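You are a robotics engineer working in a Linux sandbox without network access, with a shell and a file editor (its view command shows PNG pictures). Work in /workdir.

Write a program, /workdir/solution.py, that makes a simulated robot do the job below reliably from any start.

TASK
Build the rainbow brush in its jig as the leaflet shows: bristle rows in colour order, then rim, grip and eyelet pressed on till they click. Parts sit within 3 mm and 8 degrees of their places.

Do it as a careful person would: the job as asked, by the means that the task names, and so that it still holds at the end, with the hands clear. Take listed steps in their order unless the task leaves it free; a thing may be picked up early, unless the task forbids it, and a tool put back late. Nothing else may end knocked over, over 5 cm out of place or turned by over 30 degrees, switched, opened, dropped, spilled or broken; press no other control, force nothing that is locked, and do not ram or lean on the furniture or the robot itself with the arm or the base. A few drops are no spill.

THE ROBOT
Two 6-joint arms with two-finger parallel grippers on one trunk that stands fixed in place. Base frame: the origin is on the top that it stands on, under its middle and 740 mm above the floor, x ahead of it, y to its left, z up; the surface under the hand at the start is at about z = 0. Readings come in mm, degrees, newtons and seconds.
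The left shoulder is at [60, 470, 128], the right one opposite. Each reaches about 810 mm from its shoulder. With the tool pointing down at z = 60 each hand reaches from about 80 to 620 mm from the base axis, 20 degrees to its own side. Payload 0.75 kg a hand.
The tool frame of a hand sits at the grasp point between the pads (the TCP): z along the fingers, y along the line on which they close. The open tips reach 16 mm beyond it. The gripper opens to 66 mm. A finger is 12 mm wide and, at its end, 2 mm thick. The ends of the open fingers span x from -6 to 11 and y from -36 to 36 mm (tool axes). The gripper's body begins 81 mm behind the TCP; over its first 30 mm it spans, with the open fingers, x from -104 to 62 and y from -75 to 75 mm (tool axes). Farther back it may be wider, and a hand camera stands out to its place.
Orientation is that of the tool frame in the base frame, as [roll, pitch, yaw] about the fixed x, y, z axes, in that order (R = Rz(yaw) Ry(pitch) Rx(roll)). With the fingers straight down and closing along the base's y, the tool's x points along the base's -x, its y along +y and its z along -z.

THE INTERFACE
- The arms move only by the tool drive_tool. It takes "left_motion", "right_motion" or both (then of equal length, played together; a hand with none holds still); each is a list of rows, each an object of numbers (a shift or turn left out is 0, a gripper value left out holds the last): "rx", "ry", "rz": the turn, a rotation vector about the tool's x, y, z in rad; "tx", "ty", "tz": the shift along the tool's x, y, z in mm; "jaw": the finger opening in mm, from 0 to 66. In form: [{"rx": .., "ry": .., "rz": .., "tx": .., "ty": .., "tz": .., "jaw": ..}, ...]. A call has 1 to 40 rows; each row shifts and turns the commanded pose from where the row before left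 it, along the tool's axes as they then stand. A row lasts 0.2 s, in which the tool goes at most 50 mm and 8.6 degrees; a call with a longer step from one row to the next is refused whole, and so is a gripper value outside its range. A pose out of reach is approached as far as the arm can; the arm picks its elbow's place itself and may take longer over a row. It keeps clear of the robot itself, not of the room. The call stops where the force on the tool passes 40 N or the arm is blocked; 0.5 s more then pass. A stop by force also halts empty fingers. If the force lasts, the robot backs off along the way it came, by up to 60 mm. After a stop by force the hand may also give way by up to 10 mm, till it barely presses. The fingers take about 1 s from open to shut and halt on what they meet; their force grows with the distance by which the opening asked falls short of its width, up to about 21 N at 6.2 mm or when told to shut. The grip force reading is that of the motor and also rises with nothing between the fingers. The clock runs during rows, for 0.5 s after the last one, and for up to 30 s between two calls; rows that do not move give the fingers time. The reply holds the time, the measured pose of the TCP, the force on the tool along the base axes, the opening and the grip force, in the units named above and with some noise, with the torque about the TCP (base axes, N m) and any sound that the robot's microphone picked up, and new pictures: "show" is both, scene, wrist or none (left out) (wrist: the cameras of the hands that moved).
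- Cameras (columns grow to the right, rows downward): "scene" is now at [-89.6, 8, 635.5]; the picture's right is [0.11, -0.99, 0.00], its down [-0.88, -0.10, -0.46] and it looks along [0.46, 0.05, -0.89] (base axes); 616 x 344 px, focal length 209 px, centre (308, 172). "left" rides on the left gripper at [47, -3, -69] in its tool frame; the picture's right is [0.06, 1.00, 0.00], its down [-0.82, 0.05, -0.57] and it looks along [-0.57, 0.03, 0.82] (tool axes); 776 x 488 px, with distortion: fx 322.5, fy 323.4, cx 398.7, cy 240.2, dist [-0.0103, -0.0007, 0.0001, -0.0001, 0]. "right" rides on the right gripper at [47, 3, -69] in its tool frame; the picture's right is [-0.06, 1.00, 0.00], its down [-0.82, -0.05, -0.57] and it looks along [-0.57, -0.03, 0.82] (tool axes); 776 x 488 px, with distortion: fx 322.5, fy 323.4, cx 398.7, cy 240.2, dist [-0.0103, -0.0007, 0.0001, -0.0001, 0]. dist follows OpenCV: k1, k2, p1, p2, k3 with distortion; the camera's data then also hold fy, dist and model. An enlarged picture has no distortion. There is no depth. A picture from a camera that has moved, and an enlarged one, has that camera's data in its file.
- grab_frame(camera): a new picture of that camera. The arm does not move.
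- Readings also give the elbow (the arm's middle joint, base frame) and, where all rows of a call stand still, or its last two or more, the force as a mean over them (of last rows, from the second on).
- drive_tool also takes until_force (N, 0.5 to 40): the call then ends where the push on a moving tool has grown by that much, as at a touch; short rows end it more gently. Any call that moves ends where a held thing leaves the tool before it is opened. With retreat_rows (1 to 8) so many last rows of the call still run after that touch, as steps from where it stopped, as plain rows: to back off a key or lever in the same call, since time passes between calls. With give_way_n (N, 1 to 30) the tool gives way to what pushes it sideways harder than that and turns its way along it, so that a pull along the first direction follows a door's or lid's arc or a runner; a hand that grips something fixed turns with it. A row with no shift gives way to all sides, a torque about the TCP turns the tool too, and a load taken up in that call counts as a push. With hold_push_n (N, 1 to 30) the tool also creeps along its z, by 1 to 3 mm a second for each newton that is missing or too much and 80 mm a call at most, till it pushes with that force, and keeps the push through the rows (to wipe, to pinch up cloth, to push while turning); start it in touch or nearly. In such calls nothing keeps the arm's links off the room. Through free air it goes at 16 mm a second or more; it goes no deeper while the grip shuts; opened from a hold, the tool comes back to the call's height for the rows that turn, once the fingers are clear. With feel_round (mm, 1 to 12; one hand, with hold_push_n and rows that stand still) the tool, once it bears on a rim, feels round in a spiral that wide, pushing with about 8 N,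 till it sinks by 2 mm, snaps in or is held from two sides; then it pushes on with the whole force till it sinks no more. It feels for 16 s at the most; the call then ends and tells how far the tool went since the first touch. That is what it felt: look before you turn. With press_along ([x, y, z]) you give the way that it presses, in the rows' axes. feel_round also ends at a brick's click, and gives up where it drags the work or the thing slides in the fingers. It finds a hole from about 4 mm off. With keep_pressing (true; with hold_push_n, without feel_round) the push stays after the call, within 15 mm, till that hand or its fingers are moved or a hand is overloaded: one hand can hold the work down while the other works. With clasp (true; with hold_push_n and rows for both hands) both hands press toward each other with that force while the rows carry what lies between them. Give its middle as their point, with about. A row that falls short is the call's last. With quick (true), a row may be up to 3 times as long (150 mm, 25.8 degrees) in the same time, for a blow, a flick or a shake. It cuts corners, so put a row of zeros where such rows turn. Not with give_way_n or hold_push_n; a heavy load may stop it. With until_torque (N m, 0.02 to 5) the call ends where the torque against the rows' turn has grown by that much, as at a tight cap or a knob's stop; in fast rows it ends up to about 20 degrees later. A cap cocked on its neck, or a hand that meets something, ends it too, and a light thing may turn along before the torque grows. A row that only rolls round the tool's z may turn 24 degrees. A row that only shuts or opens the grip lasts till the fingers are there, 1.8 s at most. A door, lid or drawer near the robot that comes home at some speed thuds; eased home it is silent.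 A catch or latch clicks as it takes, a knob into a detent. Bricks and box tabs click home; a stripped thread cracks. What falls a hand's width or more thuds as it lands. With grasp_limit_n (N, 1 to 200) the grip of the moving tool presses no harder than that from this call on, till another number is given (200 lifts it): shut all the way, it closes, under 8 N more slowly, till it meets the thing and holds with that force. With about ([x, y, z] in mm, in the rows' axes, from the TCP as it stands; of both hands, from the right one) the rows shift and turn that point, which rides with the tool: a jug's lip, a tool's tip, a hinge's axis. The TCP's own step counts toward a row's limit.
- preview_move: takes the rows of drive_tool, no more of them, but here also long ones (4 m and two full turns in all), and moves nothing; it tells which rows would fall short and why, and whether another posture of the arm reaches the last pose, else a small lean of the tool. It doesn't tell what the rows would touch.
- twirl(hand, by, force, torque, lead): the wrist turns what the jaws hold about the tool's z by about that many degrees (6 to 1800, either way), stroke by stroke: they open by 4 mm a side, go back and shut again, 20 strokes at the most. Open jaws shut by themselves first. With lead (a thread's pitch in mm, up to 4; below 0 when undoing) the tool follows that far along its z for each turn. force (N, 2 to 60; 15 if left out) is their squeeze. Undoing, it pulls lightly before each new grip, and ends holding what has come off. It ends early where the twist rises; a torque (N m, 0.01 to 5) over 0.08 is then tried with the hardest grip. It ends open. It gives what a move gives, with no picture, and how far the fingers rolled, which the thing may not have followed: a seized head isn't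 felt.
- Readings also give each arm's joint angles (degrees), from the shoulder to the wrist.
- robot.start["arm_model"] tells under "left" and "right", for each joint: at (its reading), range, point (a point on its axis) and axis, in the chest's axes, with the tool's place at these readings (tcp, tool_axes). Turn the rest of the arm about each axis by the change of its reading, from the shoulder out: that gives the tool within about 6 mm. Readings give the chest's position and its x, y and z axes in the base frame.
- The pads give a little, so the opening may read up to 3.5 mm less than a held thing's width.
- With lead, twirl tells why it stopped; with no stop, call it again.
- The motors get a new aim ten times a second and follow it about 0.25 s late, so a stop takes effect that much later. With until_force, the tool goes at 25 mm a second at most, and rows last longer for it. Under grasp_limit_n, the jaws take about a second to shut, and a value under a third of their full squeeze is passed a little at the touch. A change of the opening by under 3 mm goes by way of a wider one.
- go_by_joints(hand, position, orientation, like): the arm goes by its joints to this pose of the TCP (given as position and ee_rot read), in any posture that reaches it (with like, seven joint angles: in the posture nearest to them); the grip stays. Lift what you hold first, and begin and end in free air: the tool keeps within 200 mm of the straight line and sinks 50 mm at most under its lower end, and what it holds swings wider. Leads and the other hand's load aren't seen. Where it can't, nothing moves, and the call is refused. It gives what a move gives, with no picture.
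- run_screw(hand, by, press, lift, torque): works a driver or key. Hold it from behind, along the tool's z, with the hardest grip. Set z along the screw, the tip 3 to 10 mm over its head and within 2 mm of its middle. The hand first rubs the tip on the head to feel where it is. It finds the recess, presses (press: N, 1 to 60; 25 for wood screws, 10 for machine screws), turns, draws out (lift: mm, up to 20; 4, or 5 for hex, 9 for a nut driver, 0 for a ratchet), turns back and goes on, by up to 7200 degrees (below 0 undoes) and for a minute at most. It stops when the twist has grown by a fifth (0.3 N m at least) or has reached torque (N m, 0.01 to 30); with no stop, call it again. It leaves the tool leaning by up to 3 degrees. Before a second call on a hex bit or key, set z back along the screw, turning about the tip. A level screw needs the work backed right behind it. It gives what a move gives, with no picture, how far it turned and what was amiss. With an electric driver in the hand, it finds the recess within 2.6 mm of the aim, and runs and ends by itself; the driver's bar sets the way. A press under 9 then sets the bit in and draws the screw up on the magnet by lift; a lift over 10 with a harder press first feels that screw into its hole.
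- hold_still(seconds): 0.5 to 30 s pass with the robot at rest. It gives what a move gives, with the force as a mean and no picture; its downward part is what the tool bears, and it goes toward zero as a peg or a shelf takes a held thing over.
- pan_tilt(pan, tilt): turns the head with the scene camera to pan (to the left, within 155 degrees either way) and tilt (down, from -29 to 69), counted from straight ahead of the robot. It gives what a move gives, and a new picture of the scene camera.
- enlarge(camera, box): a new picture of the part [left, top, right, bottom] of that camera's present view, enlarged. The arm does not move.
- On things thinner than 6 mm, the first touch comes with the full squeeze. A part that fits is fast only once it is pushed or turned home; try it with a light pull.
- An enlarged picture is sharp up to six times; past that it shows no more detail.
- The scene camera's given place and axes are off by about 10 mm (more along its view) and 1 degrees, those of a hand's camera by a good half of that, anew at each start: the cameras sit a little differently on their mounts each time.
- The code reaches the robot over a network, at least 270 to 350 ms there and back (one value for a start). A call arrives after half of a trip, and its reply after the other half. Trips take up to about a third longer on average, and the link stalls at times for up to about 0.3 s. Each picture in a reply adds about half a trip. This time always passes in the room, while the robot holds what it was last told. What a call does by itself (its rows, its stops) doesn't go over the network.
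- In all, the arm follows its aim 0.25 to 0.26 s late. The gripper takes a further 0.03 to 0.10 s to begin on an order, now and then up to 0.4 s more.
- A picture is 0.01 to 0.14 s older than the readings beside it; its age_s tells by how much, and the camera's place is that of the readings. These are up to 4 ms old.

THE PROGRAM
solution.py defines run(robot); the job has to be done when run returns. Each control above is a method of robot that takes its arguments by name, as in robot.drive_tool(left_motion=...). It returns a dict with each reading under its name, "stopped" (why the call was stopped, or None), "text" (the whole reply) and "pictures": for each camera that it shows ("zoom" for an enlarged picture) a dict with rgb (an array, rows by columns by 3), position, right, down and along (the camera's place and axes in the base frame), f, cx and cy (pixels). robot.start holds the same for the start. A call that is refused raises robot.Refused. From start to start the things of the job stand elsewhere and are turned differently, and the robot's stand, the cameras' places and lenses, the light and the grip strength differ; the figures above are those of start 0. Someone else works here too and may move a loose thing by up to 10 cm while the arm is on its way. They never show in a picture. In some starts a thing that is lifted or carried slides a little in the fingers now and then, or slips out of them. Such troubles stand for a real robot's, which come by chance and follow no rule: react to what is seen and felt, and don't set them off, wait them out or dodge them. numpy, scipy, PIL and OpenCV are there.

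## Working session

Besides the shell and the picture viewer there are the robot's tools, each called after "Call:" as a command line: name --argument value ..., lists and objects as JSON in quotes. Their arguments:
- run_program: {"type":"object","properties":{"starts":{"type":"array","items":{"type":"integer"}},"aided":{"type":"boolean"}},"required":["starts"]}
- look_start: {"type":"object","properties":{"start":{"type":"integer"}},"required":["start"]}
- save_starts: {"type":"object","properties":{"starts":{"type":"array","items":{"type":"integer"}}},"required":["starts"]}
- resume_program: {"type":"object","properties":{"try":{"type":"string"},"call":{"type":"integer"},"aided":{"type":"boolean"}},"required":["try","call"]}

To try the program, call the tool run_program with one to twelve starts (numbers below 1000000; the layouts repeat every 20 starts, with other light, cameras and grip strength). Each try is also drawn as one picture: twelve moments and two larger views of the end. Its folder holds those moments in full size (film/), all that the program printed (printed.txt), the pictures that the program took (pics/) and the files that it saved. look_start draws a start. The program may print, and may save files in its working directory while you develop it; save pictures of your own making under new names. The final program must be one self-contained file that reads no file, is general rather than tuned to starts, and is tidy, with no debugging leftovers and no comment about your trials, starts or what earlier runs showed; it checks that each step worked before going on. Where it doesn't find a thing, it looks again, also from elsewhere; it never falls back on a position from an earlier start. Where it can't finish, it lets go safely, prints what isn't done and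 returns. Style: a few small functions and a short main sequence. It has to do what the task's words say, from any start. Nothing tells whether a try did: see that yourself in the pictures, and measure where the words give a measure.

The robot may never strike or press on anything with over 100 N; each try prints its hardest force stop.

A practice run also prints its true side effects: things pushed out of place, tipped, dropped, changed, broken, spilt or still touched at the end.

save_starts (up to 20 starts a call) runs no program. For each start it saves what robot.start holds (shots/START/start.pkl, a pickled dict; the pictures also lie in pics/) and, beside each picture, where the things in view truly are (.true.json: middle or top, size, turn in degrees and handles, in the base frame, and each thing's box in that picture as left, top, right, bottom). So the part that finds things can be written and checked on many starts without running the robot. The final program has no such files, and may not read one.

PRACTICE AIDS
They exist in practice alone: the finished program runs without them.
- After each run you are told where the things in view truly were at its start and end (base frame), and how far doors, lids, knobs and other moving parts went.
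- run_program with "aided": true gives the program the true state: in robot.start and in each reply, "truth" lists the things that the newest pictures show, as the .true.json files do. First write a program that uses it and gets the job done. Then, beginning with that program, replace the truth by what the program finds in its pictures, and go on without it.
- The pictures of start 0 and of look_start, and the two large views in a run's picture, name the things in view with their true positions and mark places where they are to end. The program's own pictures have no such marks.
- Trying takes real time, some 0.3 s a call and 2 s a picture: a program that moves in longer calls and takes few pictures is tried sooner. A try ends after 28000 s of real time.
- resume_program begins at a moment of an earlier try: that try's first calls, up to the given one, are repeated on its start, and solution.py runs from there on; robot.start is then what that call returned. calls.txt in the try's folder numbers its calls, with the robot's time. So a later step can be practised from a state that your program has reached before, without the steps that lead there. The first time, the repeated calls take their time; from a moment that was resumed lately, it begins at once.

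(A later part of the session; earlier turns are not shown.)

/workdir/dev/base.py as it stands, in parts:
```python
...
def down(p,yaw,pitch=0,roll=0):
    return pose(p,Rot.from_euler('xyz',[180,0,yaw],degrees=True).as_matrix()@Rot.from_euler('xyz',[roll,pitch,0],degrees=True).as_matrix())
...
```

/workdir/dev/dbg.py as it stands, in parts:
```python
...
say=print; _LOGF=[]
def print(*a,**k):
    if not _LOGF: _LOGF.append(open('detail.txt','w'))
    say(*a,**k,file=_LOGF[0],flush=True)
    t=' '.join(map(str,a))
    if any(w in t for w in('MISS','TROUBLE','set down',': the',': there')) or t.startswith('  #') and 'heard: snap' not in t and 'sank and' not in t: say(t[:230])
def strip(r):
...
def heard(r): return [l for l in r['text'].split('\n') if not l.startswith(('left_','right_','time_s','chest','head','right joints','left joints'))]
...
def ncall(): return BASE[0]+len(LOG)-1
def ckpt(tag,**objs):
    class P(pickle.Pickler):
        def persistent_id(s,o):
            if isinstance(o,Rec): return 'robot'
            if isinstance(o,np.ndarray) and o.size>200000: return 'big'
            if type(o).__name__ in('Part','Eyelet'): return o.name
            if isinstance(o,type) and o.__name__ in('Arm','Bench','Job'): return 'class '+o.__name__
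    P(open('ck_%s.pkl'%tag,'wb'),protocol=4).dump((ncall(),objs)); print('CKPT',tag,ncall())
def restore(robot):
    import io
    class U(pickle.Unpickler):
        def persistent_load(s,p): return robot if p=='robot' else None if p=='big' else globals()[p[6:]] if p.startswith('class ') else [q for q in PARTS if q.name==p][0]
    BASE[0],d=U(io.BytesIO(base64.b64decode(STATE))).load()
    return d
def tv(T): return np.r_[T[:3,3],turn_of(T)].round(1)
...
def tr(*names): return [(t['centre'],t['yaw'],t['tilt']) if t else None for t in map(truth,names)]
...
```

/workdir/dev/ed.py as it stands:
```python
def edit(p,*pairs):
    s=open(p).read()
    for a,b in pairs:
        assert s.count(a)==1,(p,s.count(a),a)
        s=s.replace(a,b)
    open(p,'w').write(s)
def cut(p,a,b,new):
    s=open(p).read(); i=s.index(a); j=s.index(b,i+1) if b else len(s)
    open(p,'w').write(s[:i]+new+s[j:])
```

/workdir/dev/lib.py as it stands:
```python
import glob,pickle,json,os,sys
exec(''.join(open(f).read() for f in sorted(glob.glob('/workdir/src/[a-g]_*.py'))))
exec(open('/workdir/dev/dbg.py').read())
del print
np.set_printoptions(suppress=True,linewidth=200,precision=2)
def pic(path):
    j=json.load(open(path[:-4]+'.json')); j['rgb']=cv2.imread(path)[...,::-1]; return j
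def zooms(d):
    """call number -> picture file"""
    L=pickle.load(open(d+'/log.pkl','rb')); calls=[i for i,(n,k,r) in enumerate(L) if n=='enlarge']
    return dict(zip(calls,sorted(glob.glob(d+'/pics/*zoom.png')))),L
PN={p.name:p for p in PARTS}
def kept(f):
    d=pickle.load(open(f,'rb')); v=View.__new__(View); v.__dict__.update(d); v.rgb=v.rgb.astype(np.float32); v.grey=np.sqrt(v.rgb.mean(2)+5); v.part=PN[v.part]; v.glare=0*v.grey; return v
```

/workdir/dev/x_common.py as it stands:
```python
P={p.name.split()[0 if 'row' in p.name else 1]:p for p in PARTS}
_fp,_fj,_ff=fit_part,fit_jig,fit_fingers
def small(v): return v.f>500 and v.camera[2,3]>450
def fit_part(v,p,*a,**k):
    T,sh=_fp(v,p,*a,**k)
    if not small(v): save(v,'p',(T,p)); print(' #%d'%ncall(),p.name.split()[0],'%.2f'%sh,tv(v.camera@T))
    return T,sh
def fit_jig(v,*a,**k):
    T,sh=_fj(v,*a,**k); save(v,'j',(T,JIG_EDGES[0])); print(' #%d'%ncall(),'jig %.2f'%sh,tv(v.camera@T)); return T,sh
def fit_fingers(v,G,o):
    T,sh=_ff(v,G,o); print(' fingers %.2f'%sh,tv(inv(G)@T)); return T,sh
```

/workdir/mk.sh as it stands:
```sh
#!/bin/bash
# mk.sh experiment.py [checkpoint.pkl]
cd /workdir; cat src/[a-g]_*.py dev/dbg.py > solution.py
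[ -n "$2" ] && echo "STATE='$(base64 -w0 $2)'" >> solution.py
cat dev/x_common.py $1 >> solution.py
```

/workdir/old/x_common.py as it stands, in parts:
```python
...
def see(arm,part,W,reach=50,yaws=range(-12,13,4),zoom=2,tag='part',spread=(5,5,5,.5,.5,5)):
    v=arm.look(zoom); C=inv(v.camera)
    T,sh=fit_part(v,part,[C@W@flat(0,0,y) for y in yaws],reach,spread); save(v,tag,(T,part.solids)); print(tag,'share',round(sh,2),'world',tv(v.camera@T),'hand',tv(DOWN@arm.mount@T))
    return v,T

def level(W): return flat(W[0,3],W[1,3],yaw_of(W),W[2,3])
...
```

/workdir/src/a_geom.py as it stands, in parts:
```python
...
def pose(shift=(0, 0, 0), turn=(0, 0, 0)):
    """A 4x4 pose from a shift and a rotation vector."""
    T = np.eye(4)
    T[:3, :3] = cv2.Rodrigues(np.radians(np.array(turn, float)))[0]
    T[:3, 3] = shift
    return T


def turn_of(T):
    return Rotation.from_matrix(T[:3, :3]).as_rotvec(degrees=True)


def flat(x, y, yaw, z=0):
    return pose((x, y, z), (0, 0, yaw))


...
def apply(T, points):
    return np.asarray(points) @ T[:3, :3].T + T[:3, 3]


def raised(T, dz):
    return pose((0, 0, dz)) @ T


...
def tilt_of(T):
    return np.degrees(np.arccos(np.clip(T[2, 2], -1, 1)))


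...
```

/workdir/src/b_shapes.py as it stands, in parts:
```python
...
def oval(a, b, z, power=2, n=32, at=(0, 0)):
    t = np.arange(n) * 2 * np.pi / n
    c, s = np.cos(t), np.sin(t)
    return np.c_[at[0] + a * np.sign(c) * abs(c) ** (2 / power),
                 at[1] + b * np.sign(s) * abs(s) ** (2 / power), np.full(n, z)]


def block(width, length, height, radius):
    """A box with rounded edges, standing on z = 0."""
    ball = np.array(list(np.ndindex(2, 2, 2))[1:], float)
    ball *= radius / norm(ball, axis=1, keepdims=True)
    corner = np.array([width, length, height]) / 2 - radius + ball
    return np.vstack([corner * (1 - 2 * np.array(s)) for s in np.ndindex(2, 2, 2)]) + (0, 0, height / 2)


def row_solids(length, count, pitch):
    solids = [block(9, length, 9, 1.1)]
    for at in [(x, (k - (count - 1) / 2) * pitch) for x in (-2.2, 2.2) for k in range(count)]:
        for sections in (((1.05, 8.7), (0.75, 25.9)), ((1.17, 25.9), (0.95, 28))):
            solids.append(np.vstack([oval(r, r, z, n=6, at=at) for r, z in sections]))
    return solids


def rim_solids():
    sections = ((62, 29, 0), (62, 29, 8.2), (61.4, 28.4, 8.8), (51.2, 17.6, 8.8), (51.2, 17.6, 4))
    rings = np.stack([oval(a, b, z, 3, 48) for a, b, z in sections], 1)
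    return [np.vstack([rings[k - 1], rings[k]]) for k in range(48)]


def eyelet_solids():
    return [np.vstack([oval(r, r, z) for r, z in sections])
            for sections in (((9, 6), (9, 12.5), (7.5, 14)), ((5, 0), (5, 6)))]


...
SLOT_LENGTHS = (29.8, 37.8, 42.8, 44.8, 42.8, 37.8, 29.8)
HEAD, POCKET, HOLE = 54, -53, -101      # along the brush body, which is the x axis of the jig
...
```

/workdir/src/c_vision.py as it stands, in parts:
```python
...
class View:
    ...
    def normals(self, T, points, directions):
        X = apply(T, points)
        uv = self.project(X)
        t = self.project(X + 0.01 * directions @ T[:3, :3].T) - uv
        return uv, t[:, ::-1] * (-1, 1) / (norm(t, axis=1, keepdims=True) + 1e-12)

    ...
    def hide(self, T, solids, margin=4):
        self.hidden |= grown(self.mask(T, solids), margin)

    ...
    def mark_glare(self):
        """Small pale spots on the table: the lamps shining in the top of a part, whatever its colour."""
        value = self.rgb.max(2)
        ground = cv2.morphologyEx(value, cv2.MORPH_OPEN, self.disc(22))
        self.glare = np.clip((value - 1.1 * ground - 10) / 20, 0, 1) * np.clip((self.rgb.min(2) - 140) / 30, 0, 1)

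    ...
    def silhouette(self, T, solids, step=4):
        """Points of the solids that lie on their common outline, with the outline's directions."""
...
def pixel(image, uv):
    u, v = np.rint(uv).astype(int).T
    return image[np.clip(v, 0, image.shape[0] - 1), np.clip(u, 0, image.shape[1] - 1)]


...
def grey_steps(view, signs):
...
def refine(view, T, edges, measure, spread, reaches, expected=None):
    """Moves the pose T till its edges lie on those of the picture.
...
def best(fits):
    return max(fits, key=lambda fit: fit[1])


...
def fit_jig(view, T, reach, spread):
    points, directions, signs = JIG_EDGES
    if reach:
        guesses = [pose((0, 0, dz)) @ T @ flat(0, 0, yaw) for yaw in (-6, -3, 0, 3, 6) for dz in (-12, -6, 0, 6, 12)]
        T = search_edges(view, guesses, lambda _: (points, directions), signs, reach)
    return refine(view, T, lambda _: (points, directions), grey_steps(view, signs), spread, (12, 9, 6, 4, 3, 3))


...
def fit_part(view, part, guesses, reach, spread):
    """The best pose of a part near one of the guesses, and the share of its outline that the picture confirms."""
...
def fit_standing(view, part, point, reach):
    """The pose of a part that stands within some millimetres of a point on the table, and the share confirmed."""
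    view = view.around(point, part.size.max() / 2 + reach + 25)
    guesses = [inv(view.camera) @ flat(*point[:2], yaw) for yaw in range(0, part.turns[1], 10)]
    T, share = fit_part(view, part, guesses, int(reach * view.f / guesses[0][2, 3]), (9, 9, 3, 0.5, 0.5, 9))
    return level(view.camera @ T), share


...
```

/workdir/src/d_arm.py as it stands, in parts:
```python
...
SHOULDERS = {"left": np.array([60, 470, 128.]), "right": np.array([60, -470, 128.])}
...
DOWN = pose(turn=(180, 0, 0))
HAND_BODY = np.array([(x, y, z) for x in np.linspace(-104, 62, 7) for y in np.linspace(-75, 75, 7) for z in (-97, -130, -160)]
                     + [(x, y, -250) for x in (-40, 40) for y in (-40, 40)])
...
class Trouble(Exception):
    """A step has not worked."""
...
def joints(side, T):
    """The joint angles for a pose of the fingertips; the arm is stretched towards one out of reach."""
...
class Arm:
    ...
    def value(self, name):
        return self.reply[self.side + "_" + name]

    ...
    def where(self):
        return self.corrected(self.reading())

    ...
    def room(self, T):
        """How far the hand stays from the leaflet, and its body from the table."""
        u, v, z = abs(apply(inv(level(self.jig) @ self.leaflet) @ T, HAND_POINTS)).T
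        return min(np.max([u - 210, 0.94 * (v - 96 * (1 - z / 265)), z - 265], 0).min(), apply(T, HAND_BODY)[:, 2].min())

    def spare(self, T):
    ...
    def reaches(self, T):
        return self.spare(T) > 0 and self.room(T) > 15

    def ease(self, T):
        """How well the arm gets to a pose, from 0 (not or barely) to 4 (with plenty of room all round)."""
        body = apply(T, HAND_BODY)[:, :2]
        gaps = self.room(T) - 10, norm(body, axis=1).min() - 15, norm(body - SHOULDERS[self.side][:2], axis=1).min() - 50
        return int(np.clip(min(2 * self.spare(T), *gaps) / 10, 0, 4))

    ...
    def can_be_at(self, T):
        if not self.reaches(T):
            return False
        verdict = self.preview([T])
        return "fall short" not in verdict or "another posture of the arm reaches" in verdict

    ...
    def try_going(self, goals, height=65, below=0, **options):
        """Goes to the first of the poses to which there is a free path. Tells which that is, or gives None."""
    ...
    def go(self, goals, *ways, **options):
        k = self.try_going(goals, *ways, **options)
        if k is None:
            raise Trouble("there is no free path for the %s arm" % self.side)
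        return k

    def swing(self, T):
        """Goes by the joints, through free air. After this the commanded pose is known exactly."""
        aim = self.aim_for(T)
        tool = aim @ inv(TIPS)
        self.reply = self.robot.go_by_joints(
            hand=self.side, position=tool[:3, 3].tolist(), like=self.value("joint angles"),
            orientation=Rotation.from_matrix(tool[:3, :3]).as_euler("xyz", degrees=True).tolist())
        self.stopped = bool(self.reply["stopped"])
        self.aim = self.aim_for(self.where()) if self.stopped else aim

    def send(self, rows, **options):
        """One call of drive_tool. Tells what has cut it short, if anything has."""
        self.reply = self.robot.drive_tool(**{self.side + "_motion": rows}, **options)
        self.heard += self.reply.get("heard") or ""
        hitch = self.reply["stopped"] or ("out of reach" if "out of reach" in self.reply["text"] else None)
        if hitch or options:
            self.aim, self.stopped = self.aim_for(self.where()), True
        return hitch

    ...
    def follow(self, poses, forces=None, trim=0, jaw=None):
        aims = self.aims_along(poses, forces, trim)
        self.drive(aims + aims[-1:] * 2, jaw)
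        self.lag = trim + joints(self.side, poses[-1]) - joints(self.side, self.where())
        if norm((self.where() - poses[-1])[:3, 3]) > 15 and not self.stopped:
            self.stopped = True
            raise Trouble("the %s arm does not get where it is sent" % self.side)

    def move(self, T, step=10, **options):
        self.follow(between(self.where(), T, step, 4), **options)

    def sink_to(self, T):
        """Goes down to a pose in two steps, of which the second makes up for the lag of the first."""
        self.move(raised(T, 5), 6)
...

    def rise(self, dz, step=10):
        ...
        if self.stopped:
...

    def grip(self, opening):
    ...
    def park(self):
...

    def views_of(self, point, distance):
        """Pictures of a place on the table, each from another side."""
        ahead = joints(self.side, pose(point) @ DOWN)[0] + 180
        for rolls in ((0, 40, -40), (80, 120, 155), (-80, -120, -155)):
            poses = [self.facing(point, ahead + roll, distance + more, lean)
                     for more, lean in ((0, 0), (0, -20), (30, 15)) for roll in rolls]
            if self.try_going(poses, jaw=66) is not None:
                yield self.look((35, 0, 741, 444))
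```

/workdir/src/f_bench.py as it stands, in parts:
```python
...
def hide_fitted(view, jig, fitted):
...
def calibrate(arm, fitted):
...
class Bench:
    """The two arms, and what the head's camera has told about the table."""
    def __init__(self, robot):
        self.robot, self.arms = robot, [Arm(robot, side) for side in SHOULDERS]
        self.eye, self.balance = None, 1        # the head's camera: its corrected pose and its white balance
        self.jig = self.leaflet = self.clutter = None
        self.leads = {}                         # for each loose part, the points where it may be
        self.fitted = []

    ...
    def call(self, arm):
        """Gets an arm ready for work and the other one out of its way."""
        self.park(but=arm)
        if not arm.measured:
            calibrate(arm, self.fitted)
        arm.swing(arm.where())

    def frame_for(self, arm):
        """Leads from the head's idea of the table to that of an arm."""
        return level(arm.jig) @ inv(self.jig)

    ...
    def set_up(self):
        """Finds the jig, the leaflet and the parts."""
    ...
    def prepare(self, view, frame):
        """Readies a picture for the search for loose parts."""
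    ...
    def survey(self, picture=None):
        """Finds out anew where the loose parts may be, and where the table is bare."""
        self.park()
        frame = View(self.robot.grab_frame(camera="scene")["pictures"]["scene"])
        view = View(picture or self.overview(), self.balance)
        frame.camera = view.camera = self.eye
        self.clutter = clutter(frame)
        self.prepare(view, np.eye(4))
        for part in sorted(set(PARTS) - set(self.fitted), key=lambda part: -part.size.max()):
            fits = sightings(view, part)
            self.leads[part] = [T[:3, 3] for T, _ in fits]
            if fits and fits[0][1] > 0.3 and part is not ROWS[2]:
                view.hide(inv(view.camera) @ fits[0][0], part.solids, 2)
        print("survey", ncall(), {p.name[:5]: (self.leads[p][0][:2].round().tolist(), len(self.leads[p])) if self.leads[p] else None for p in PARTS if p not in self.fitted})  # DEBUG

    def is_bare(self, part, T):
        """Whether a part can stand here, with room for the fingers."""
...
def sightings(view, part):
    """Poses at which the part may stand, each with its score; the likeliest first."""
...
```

View /workdir/v/a.jpg

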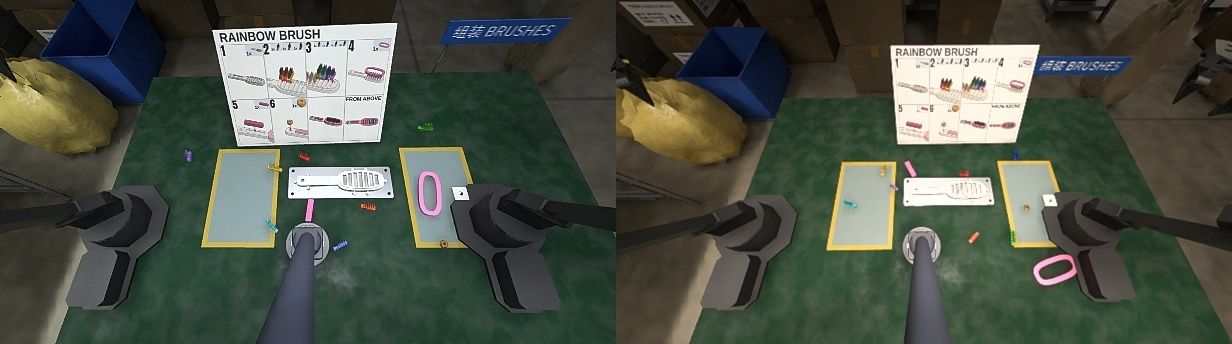

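```bash
cd /workdir && cp -r src old/src_ctx4 && cat > src/e_parts.py <<'E'

# ------------------------------------------------------------------ the parts

class Part:
    """A part of the brush. Its frame lies in the middle of its underside; the fingers close along its y axis."""

    slips = (0, 0, 6), (0, 4.5, 0), (0, 9, 0)   # (x, y, turn) by which a fit to a picture is apt to be off
    rest, topple = np.eye(4), 0                 # for a shape that has tipped over: how, and by how many degrees

    def __init__(self, name, solids, colour, home, depth, lead, tilt, slack, height, holds, turns=(0, 180), span=None, rests=()):
        self.name, self.solids, self.coloured, self.home = name, solids, solids, home
        self.hue, self.hue_range, self.saturation = colour
        self.size = np.ptp(np.vstack(solids), axis=0)
        self.depth = depth                      # from where it enters its seat down to where it is home
        self.lead = np.array(lead, float)       # the point that enters first
        self.tilt = np.array(tilt, float)       # how it is tilted to enter
        self.slack = np.array([*slack, 0])      # how far from the wall of its seat it is set down
        self.height = height                    # where the fingertips take it
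        self.holds = holds                      # places (x, y, turn, width) to take it by; it is fitted by the first
        self.turns = turns                      # the turns about z that leave it the same
        self.span = span                        # for a part that clicks: the opening with which to press on it
        self.upright = self
        self.lying = [self.toppled(angle) for angle in rests]

    def grasp(self, lean, hold):
        return flat(*hold[:3], self.height) @ pose(turn=(0, lean, 0)) @ DOWN

    def outline(self, view, T):
        return view.silhouette(T, self.solids)

    def seated(self):
        """What is still seen of the part when it is home."""
        shape, surface = copy.copy(self), self.depth - 0.3 if self in ROWS + [GRIP] else 0
        shape.solids, shape.coloured = ([np.maximum(solid, (-99, -99, surface)) for solid in s] for s in (self.solids, self.coloured))
        return shape

    def toppled(self, angle):
        """The shape of the part when it has tipped over about its y axis. It is then taken by its first solid."""
        shape, turn = copy.copy(self), pose(turn=(0, angle, 0))
        middle = apply(turn, self.solids[0].mean(0))
        shape.rest = pose((-middle[0], 0, -apply(turn, np.vstack(self.solids))[:, 2].min())) @ turn
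        shape.solids = shape.coloured = [apply(shape.rest, solid) for solid in self.solids]
        shape.topple, shape.turns, shape.lying = angle, (0,), []
        shape.height = max(4.5, shape.solids[0][:, 2].mean() - 2)
        shape.holds = [(0, 0, turn, self.size[1]) for turn in (180, 0)]
        return shape


class Eyelet(Part):
    """It is known by its top and its bore; its polished sides show only against something pale."""

    slips = (3, 0, 0), (0, 3, 0), (6, 0, 0)

    def __init__(self, *data, **more):
        super().__init__(*data, **more)
        self.coloured = [self.solids[0][self.solids[0][:, 2] > 12]]

    def outline(self, view, T):
        points, directions = view.silhouette(T, self.solids, 2)
        uv, n = view.normals(T, points, directions)
        clear = (points[:, 2] > (5 if self.topple else 12.4)) | (pixel(view.grey, uv + 6 * n) > 9)
        points, directions, eye = points[clear], directions[clear], inv(T @ self.rest)[:3, 3]
        if abs(eye[2] - 7) < 0.25 * norm(eye):
            return points, directions
        bore = oval(2.6, 2.6, 14 * (eye[2] > 7), n=24)
        along = np.cross(bore, (0, 0, np.sign(eye[2] - 7))) @ self.rest[:3, :3].T
        return np.vstack([points, apply(self.rest, bore)]), np.vstack([directions, along])


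def bristle_row(k, colour, hue, hue_range, count, pitch):
    length = SLOT_LENGTHS[k] - 0.8
    return Part(colour + " bristle row", row_solids(length, count, pitch), (hue, hue_range, 0.12 if colour == "purple" else 0.25),
                flat(HEAD + 14 * (k - 3), 0, 0, 15), 9, (4.5, length / 2, 0), (-120 / length, 12, 0), (-1.4, -1.6), 15,
                [(0, 0, 0, (count - 1) * pitch + 2), (0, 0, 90, 6.5)], rests=(91,))


ROWS = [bristle_row(k, *row) for k, row in enumerate([
    ("red", 1, 6, 4, 5.33), ("orange", 16, 6, 6, 4.78), ("yellow", 48, 8, 7, 4.42), ("green", 103, 12, 7, 4.45),
    ("teal", 185, 12, 7, 4.42), ("blue", 229, 11, 6, 4.78), ("purple", 261, 11, 4, 5.33)])]
RIM = Part("brush rim", rim_solids(), (327, 15, 0.08), flat(HEAD, 0, 0, 20), 4, (50, 17, 0), (-2, 1.5, 0), (1.2, 1.2), 4.5,
           [(0, 0, 0, 58), (0, 23.3, 0, 11), (0, -23.3, 0, 11), (56.6, 0, 90, 11), (-56.6, 0, 90, 11)], span=46)
GRIP = Part("handle grip", [block(60, 15, 11, 2)], (327, 15, 0.08), flat(POCKET, 0, 0, 16), 4, (30, 7.5, 0), (-8, 2.5, 0), (-1.6, -1.4), 7,
            [(0, 0, 0, 15), (20, 0, 0, 15), (-20, 0, 0, 15)], span=2)
EYELET = Eyelet("hanging eyelet", eyelet_solids(), (39, 12, 0.2), flat(HOLE, 0, 0, 14), 6, (5, 0, 0), (0, 24, 0), (-2.5, 0), 7.5,
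                [(0, 0, 0, 18)], range(0, 360, 30), span=5, rests=(57, 90, 180))
PARTS = ROWS + [RIM, GRIP, EYELET]
E
cat > src/g_work.py <<'E'

# ------------------------------------------------------------------ finding and taking a part

def leads(part, bench):
    """Points where a part may be: the last known one, then those of a new survey, then what the hand cameras see."""
    def ranked(found):
        return [point for point, _ in sorted(found, key=lambda f: 0.25 * bench.visits(f[0]) - f[1])]

    yield from ranked(bench.leads.pop(part, []))[:1]
    bench.survey()
    yield from ranked(bench.leads.pop(part))[:3]
    for x, y in ((500, 330), (250, 330), (250, 100), (500, 100), (30, 160), (-60, 330)):
        for arm in bench.arms:
            bench.call(arm)
            frame = bench.frame_for(arm)
            for view in islice(arm.views_of(np.array([x, y * np.sign(SHOULDERS[arm.side][1]), 0]), 280, 222), 1):
                found = [(apply(inv(frame), T[:3, 3]), score) for T, score in sightings(bench.prepare(view, frame), part)]
                yield from ranked(f for f in found if f[1] > 0.2 + 0.25 * bench.visits(f[0]))[:2]


def arms_for(part, point, bench):
    """The arms that may get to a point; one that can also fit the part comes first."""
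    def distance(arm):
        return norm((point - SHOULDERS[arm.side])[:2])

    arms = sorted((arm for arm in bench.arms if distance(arm) < 680), key=distance)
    return sorted(arms, key=lambda arm: distance(arm) > 600 or not fitting_ways(arm, part))


def find(arm, part, point, bench):
    """Looks for a part at a point, from up to two sides. Gives its shape, upright or lying, and its pose; or None."""
    point = apply(bench.frame_for(arm), point)
    for view in islice(arm.views_of(point, 190, max(100, 0.85 * part.size.max() + 50)), 2):
        view.mark_glare()
        hide_fitted(view, arm.jig, bench.fitted)
        place, share = fit_standing(view, part, point, 22)
        fits = [((part, place), share + 0.05)]
        for shape in part.lying if share < 0.85 else []:
            place, share = fit_standing(view, shape, point, 22)
            fits.append(((shape, place), share))
        print("  find", ncall(), [(s.topple, round(sh, 2), tv(p)[[0, 1, 2, 5]].tolist()) for (s, p), sh in fits], tr(part.name))  # DEBUG
        if best(fits)[1] > 0.5:
            return best(fits)[0]
    return None


def see_standing(arm, shape, guess):
    """The pose of a part that stands close under the hand."""
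    view = arm.look()
    view.mark_glare()
    guesses = [inv(view.camera) @ guess @ flat(0, 0, yaw) for yaw in sorted(range(-16, 17, 4), key=abs)]
    T, share = fit_part(view, shape, guesses, 60, (5, 5, 3, 0.5, 0.5, 5))
    if share < 0.6:
        raise Trouble("the %s is not where it was" % shape.name)
    return level(view.camera @ T)


def pick(arm, shape, place, grasp, width):
    """Takes a part from above it."""
    for _ in range(4):
        place = see_standing(arm, shape, place)
        off = inv(place @ grasp) @ arm.where()
        if norm((arm.where() - place @ grasp)[:2, 3]) < 2.5 and norm(turn_of(off)) < 3 and norm(off[:3, 3]) < 24:
            break
        arm.move(raised(place @ grasp, 18))
    arm.grip(width + 14)
    arm.sink_to(place @ grasp)
    held = inv(arm.where()) @ place
    arm.grip(0)
    print("  shut", ncall(), "width %.1f" % width, arm.value("opening"), tv(held @ grasp))  # DEBUG
    if not -5 < arm.value("opening") - width < 3:
        raise Trouble("the fingers have missed the " + shape.name)
    arm.part, arm.held = shape, pose((0, -(held @ grasp)[1, 3], 0)) @ held


def take(arm, shape, place, ways):
    """Takes a part in the first of the ways (lean, hold) that the arm can get to. Tells which that is, or gives None."""
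    for k, (lean, hold) in enumerate(ways):
        grasp = shape.grasp(lean, hold)
        places = sorted((place @ flat(0, 0, turn) for turn in shape.turns), key=lambda T: abs(joints(arm.side, T @ grasp)[5]))
        chosen = arm.try_going([raised(T @ grasp, 24) for T in places], below=28)
        if chosen is not None:
            pick(arm, shape, places[chosen], grasp, hold[3])
            return k
    return None


def moving_ways(shape):
    """The ways to take a part that is only to be moved. One that lies is taken from its top, so as to stand it up."""
    if shape.topple:
        return [(lean * (-1 if hold[2] else 1), hold) for lean in (34, 24, 12, 0, -15) for hold in shape.holds]
    return [(lean, hold) for lean in (0, 12, -12, 24, -24, 34, -34) for hold in shape.holds]


# ------------------------------------------------------------------ carrying a part

def see_held(arm, view, shape):
    """Measures how the part sits in the fingers, where it may have slid. Tells whether it is seen there."""
    T, share = fit_part(view, shape, [inv(arm.mount) @ arm.held], 16, (3, 3, 3, 3, 3, 3))
    if share < 0.6:
        guesses = [inv(arm.mount) @ pose((0, 0, dz), (0, turn, 0)) @ arm.held for turn in range(-30, 31, 10) for dz in (0, 6)]
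        T, share = best([(T, share), fit_part(view, shape, guesses, 50, (5, 5, 5, 4, 8, 4))])
    if share > 0.5:
        arm.held = arm.mount @ T
    return share > 0.5


def carry(arm, places):
    """Carries the held part above the brush's height to the first of the poses that it can get to. Tells which that is."""
    height = 52 + max(0, apply(arm.held, np.vstack(arm.part.solids))[:, 2].max())
    return arm.go([T @ inv(arm.held) for T in places], height, 10)


def let_go(arm):
    arm.move(arm.where())
    arm.grip(arm.value("opening") + 14)
    arm.part = arm.held = None
    arm.rise(30)


def stances(arm):
    """Poses in which the held part may be put on the table at the origin, the most upright first."""
    shape, found = arm.part, []
    for back in np.linspace(shape.topple, 0, shape.topple // 6 + 1):
        T = pose(turn=(0, -back, 0))
        T = raised(T, -apply(T, np.vstack(shape.solids))[:, 2].min())
        if not back or apply(T @ inv(arm.held), HAND_BODY)[:, 2].min() > 20:
            found.append(T)
    return found


def bare_places(arm, bench, stance):
    """Places on the table that suit this arm for putting its part down, and an arm that fits it for taking it up."""
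    shape, frame, found = arm.part, bench.frame_for(arm), []
    takers = [(other, shape.upright.grasp(lean, shape.upright.holds[0]))
              for other in bench.arms for lean in {lean for _, lean in fitting_ways(other, shape.upright)}]
    here = apply(inv(frame), arm.where()[:3, 3])
    for spot in np.mgrid[-20:520:20, -340:341:20, :1].reshape(3, -1).T:
        if 200 < norm(spot - SHOULDERS[arm.side]) < 660 and norm(spot) > 80:
            for T in (flat(*spot[:2], yaw) for yaw in range(0, 360, 30)):
                if bench.is_bare(shape, T) and (ease := arm.ease(frame @ T @ stance @ inv(arm.held))):
                    both = min(ease, max([other.ease(bench.frame_for(other) @ T @ grasp) for other, grasp in takers], default=0))
                    way = norm(spot - here) + 1.5 * norm(spot - bench.jig[:3, 3]) + 300 * bench.visits(spot, 40)
                    found.append((T, way - 400 * np.sqrt(both) - 20 * ease))
    return [T for T, _ in sorted(found, key=lambda f: f[1])[:40]]


def set_down(arm, bench):
    """Puts the held part on a bare spot, as upright as the arm can."""
    shape, frame = arm.part, bench.frame_for(arm)
    stance = stances(arm)[0]
    places = bare_places(arm, bench, stance)
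    place = places[carry(arm, [raised(frame @ T @ stance, 10) for T in places])]
    see_held(arm, arm.look(), shape)
    arm.move(raised(frame @ place @ stance, -1) @ inv(arm.held), 4)
    let_go(arm)
    bench.leads[shape.upright] = [(place[:3, 3], 1)]
    print("  set down", ncall(), tv(place), tv(stance @ shape.rest)[4], tr(shape.name))  # DEBUG


# ------------------------------------------------------------------ fitting a part

def entering(part, home, offset, tilt=1):
    """The pose of a part whose leading point lies at this offset from the mouth of its seat."""
    return home @ pose(part.lead + (0, 0, part.depth) + offset, part.tilt * tilt) @ pose(-part.lead)


def fitting_ways(arm, part):
    """The (home, lean) pairs with which this arm can fit the part, best first."""
    ways = []
    for lean in (0, -8, 8) if part is EYELET else (8, 0, 16, 24):
        for turn in (0,) if part in ROWS else part.turns:
            home, grasp = part.home @ flat(0, 0, turn), part.grasp(lean, part.holds[0])
            poses = [arm.jig @ home @ grasp] + [entering(part, arm.jig @ home, (0, 0, dz)) @ grasp for dz in (0, 28)]
            if all(arm.reaches(T) for T in poses):
                ways.append((abs(joints(arm.side, poses[0])[5]) // 60, len(ways), home, lean))
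    return [way[2:] for way in sorted(ways)]


def see_jig(arm, view, fitted):
    hide_fitted(view, arm.jig, fitted)
    T, share = fit_jig(view, inv(view.camera) @ arm.jig, 0, (3, 3, 3, 2, 2, 2))
    if share < 0.6:
        T, share = best([(T, share), fit_jig(view, inv(view.camera) @ arm.jig, 30, (3, 3, 3, 2, 2, 2))])
    if share < 0.5:
        raise Trouble("the brush is not seen in its jig")
    arm.jig = view.camera @ T


def see_hole(view, jig):
    """The shift of the eyelet's hole from where it is drawn, since the brush has some play in its jig."""
    rim = oval(5.3, 5.3, 20, n=60, at=(HOLE, 0))
    edges = rim, np.cross((0, 0, 1), rim - (HOLE, 0, 0))
    T, share = refine(view, inv(view.camera) @ jig, lambda _: edges, grey_steps(view, np.ones(60)), (2, 2, *[0.01] * 4), (9, 6, 4, 3))
    print("  hole %.2f" % share, tv(inv(jig) @ view.camera @ T))  # DEBUG
    return inv(jig) @ view.camera @ T if share > 0.5 else np.eye(4)


def clicked(arm):
    return max(arm.heard.rfind("snap"), arm.heard.rfind("click")) > arm.heard.rfind("pop")


def press(arm, T, forces):
    """Presses down at a pose, harder and harder, till there is a click."""
    for force in forces:
        if not clicked(arm):
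            arm.follow([T], [np.array([0, 0, -force])])
            print("  press", force, tv(inv(T) @ arm.where())[:3], arm.value("force"), arm.heard)  # DEBUG


class Fitting:
    """The way of the held part into its seat."""

    def __init__(self, arm, home, fitted):
        self.arm, self.part, self.home, self.fitted = arm, arm.part, home, fitted

    def hand(self, offset, dz, tilt=1):
        return entering(self.part, self.arm.jig @ self.home, offset + np.array([0, 0, dz]), tilt) @ inv(self.arm.held)

    def lead(self):
        """Where the leading point is, from the mouth of the seat."""
        place = inv(self.arm.jig @ self.home) @ self.arm.where() @ self.arm.held
        return apply(place, self.part.lead) - self.part.lead - (0, 0, self.part.depth)

    def look(self, shape):
        view = self.arm.look()
        if not see_held(self.arm, view, shape):
            raise Trouble("the %s is not in the fingers as it should be" % shape.name)
        view.hide(inv(self.arm.mount) @ self.arm.held, shape.solids)
        see_jig(self.arm, view, self.fitted)
        return view

    def line_up(self):
        self.look(self.part)
        for dz in (6, 4, 4, 4):
            self.arm.move(self.hand(self.part.slack, dz), 6)
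            self.look(self.part)
            print("  hover", ncall(), self.lead() - self.part.slack, "held", tv(DOWN @ self.arm.held))  # DEBUG
            if norm((self.lead() - self.part.slack)[:2]) < 1.5:
                break

    def tilt_in(self):
        """Sets the leading edge into the seat, pushes it to the wall, and levels the part on the way down."""
        arm, slack = self.arm, self.part.slack
        push, steps = -(arm.jig @ self.home)[:3, :3] @ np.sign(slack), np.linspace(0, 1, 5)[1:]
        arm.move(self.hand(slack, -1.5), 3)
        print("  dip", self.lead(), arm.value("force"), tr(self.part.name))  # DEBUG
        arm.follow([self.hand(slack / 2, -2.5), self.hand(0, -3), self.hand(0, -4)], [push, push * 1.8, push * 1.8])
        print("  push", self.lead(), arm.value("force"), tr(self.part.name))  # DEBUG
        arm.follow([self.hand(0, -4 - (self.part.depth - 3) * s, 1 - s) for s in steps], [push * 1.8 * (1 - s) for s in steps])
        print("  level", self.lead(), arm.value("force"), arm.heard, tr(self.part.name, "brush body"))  # DEBUG

    def attempt(self):
        """Tells whether the part has gone into its seat."""
        arm, part = self.arm, self.part
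        self.line_up()
        arm.heard = ""
        self.tilt_in()
        if part.span and self.lead()[2] < -1:
            press(arm, self.hand(0, -part.depth, 0), (5, 10, 15))
        if clicked(arm):
            return True
        self.look(part.seated())
        print("  seen", self.lead(), tr(part.name))  # DEBUG
        return self.lead()[2] < -part.depth / 2

    def do(self):
        carry(self.arm, [entering(self.part, self.arm.jig @ self.home, self.part.slack + (0, 0, 26))])
        if self.part is EYELET:
            self.home = see_hole(self.look(EYELET), self.arm.jig) @ self.home
        for _ in range(4):
            if self.attempt():
                return let_go(self.arm)
            print("  MISS", self.part.name, ncall())  # DEBUG
            self.arm.move(self.arm.where())
            self.arm.rise(14 - self.lead()[2], step=5)
        raise Trouble("the %s does not go into its seat" % self.part.name)


def see_seated(arm, part, fitted):
    """How far from its home a part that has just been let go sits; None if it is not seen there."""
    arm.grip(66)
    view = arm.look()
    bare = copy.copy(view)
    bare.hidden = view.hidden.copy()
    see_jig(arm, bare, fitted + [part])
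    T, share = fit_part(view, part.seated(), [inv(view.camera) @ arm.jig @ part.home], 16, (2, 2, 2, 2, 2, 2))
    off = inv(arm.jig @ part.home) @ view.camera @ T
    print("  home?", ncall(), "%.2f" % share, tv(off), tr(part.name, "brush body"))  # DEBUG
    return off if share > 0.5 else None


def press_on_top(arm, part, home):
    """Presses a part that sits in its seat home with the fingertips."""
    tops = [arm.jig @ home @ pose((0, 0, part.size[2]), (0, lean, 0)) @ DOWN for lean in (0, 8, 16, 24)]
    top = tops[arm.go([raised(T, 12) for T in tops], 0, 12, jaw=part.span)]
    arm.sink_to(raised(top, 2))
    press(arm, top, (5, 10, 15, 20, 25))
    arm.move(arm.where())
    arm.rise(26)


def finish(arm, part, home, fitted):
    """Tells whether the part is home. One that has yet to click is pressed on."""
    off = see_seated(arm, part, fitted)
    if off is None or norm(off[:2, 3]) > 3:
        return False
    if part.span and not clicked(arm):
        print("  PRESS ON TOP", part.name, ncall())  # DEBUG
        press_on_top(arm, part, home)
        return clicked(arm) and finish(arm, part, home, fitted)
    return abs(off[2, 3]) < 5 and tilt_of(off) < 7


# ------------------------------------------------------------------ the job

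def fetch(part, bench):
    """Finds a part and takes it. Gives the arm, and the home for the part as it is held, if that arm can fit it so."""
    for point in leads(part, bench):
        bench.visited.append(point)
        for arm in arms_for(part, point, bench):
            bench.call(arm)
            found = find(arm, part, point, bench)
            if found is None:
                continue
            shape, place = found
            ways = [(home, lean) for home, lean in fitting_ways(arm, part)[:6]
                    if shape is part and arm.can_be_at(arm.jig @ home @ part.grasp(lean, part.holds[0]))]
            chosen = take(arm, part, place, [(lean, part.holds[0]) for _, lean in ways])
            if chosen is not None:
                return arm, ways[chosen][0]
            if take(arm, shape, place, moving_ways(shape)) is not None:
                return arm, None
    raise Trouble("the %s is not found where an arm can take it" % part.name)


def make_safe(bench):
    """Gets the hands free and into the clear."""
    for arm in bench.arms:
        if arm.part:
            arm.send([{}] * 3)
        if arm.part and arm.value("opening") > 3:
            arm.rise(15)
            set_down(arm, bench)
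        elif arm.part or arm.stopped or arm.where()[2, 3] < 45:
            let_go(arm)


def install(part, bench):
    bench.visited = []
    for _ in range(9):
        try:
            make_safe(bench)
            arm, home = fetch(part, bench)
            if home is not None:
                Fitting(arm, home, bench.fitted).do()
                if finish(arm, part, home, bench.fitted):
                    return bench.fitted.append(part)
                bench.leads[part] = [(apply(bench.jig @ part.home, (0, 0, part.depth / 2)), 1)]
                print("%s: the look does not show it home" % part.name)
        except (Trouble, bench.robot.Refused) as trouble:
            print("%s: %s" % (part.name, trouble))
            print("  TROUBLE", ncall(), tr(part.name))  # DEBUG
            if ncall() > 1100: break  # DEBUG
    raise Trouble("the %s could not be fitted" % part.name)


def build(bench):
    for part in PARTS[len(bench.fitted):]:
        print("==", part.name, ncall()); ckpt(part.name.split()[0 if part in ROWS else 1], b=bench)  # DEBUG
        install(part, bench)
E
cat > /tmp/p.py <<'E'
exec(open('dev/ed.py').read())
edit('src/c_vision.py',
 ('''    guesses = [inv(view.camera) @ flat(*point[:2], yaw) for yaw in range(0, part.turns[1], 10)]''',
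  '''    guesses = [inv(view.camera) @ flat(*point[:2], yaw, point[2]) for yaw in range(0, 360 // len(part.turns), 10)]'''))
edit('src/d_arm.py',
 ('''        """How far the hand stays from the leaflet, and its body from the table."""
''','''        """How far the hand stays from the leaflet, and its body from the table and the brush."""
        x, y, height = apply(inv(level(self.jig)) @ T, HAND_BODY).T
'''),
 ('''z - 265], 0).min(), apply(T, HAND_BODY)[:, 2].min())''','''z - 265], 0).min(),
                   np.min(height - 35 * (abs(x) < 130) * (abs(y) < 45)))'''),
 ('''        self.stopped = bool(self.reply["stopped"])
''','''        self.heard += self.reply.get("heard") or ""
        self.stopped = bool(self.reply["stopped"])
'''),
 ('''    def views_of(self, point, distance):
        """Pictures of a place on the table, each from another side."""''','''    def views_of(self, point, distance, size):
        """Pictures of a place on the table, each from another side and so many pixels wide of it."""
        top = max(0, 192 - int(size))'''),
 ('''self.look((35, 0, 741, 444))''','''self.look((388 - int(1.59 * size), top, 388 + int(1.59 * size), top + 2 * int(size)))'''),
)
edit('src/f_bench.py',
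 ('''        self.leads = {}                         # for each loose part, the points where it may be
''','''        self.leads = {}                         # for each loose part, the points where it may be, with their scores
        self.visited = []                       # the points where the present part has been looked for
'''),
 ('''            calibrate(arm, self.fitted)
''','''            calibrate(arm, self.fitted)
            for other in self.arms:
                other.jig = other.jig if other.measured else arm.jig
'''),
 ('''    def frame_for(self, arm):''','''    def visits(self, point, radius=15):
        return sum(norm((point - other)[:2]) < radius for other in self.visited)

    def frame_for(self, arm):'''),
 ('''[T[:3, 3] for T, _ in fits]''','''[(T[:3, 3] * (1, 1, 0), score) for T, score in fits]'''),
 ('''self.leads[p][0][:2].round()''','''self.leads[p][0][0][:2].round()'''),
)
edit('dev/dbg.py',("('MISS','TROUBLE',","('MISS','TROUBLE','PRESS ON',"),
 ("if type(o).__name__ in('Part','Eyelet'): return o.name","if type(o).__name__ in('Part','Eyelet') and o in PARTS: return o.name"))
E
python3 /tmp/p.py
cat > dev/e23.py <<'E'
def main(robot):
    if 'STATE' in globals(): b=restore(robot)['b']
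    else: b=Bench(robot); b.set_up()
    try: build(b)
    except Trouble as t: say(t); make_safe(b)
    b.park(); say('fitted',len(b.fitted),'calls',ncall())
E
cat > dev/e25.py <<'E'
def main(robot):
    b=Bench(robot); b.set_up()
    try: install(EYELET,b)
    except Trouble as t: say(t); make_safe(b)
    say('fitted',len(b.fitted),'calls',ncall())
E
: > dev/x_common.py; ./mk.sh dev/e25.py; python3 -c "
exec(open('dev/lib.py').read())
for s in EYELET.lying+ROWS[0].lying: print(s.topple,s.height,s.holds,tv(s.rest))
"
```

```text
57 8.180457114081447 [(0, 0, 180, np.float64(18.0)), (0, 0, 0, np.float64(18.0))] [-9.1  0.   4.3  0.  57.   0. ]
90 7.000000000000002 [(0, 0, 180, np.float64(18.0)), (0, 0, 0, np.float64(18.0))] [-10.8   0.    9.    0.   90.    0. ]
180 4.5 [(0, 0, 180, np.float64(18.0)), (0, 0, 0, np.float64(18.0))] [ -0.   0.  14.   0. 180.   0.]
91 4.5 [(0, 0, 180, np.float64(29.0)), (0, 0, 0, np.float64(29.0))] [-4.5  0.   4.6  0.  91.   0. ]
```

```bash
cd /workdir && python3 - <<'E'
exec(open('dev/ed.py').read())
edit('src/e_parts.py',("shape.topple, shape.turns, shape.lying = angle, (0,), []","shape.topple, shape.turns, shape.lying = angle, self.turns if angle == 180 else (0,), []"))
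E
./mk.sh dev/e25.py
```

```text
(no output)
```

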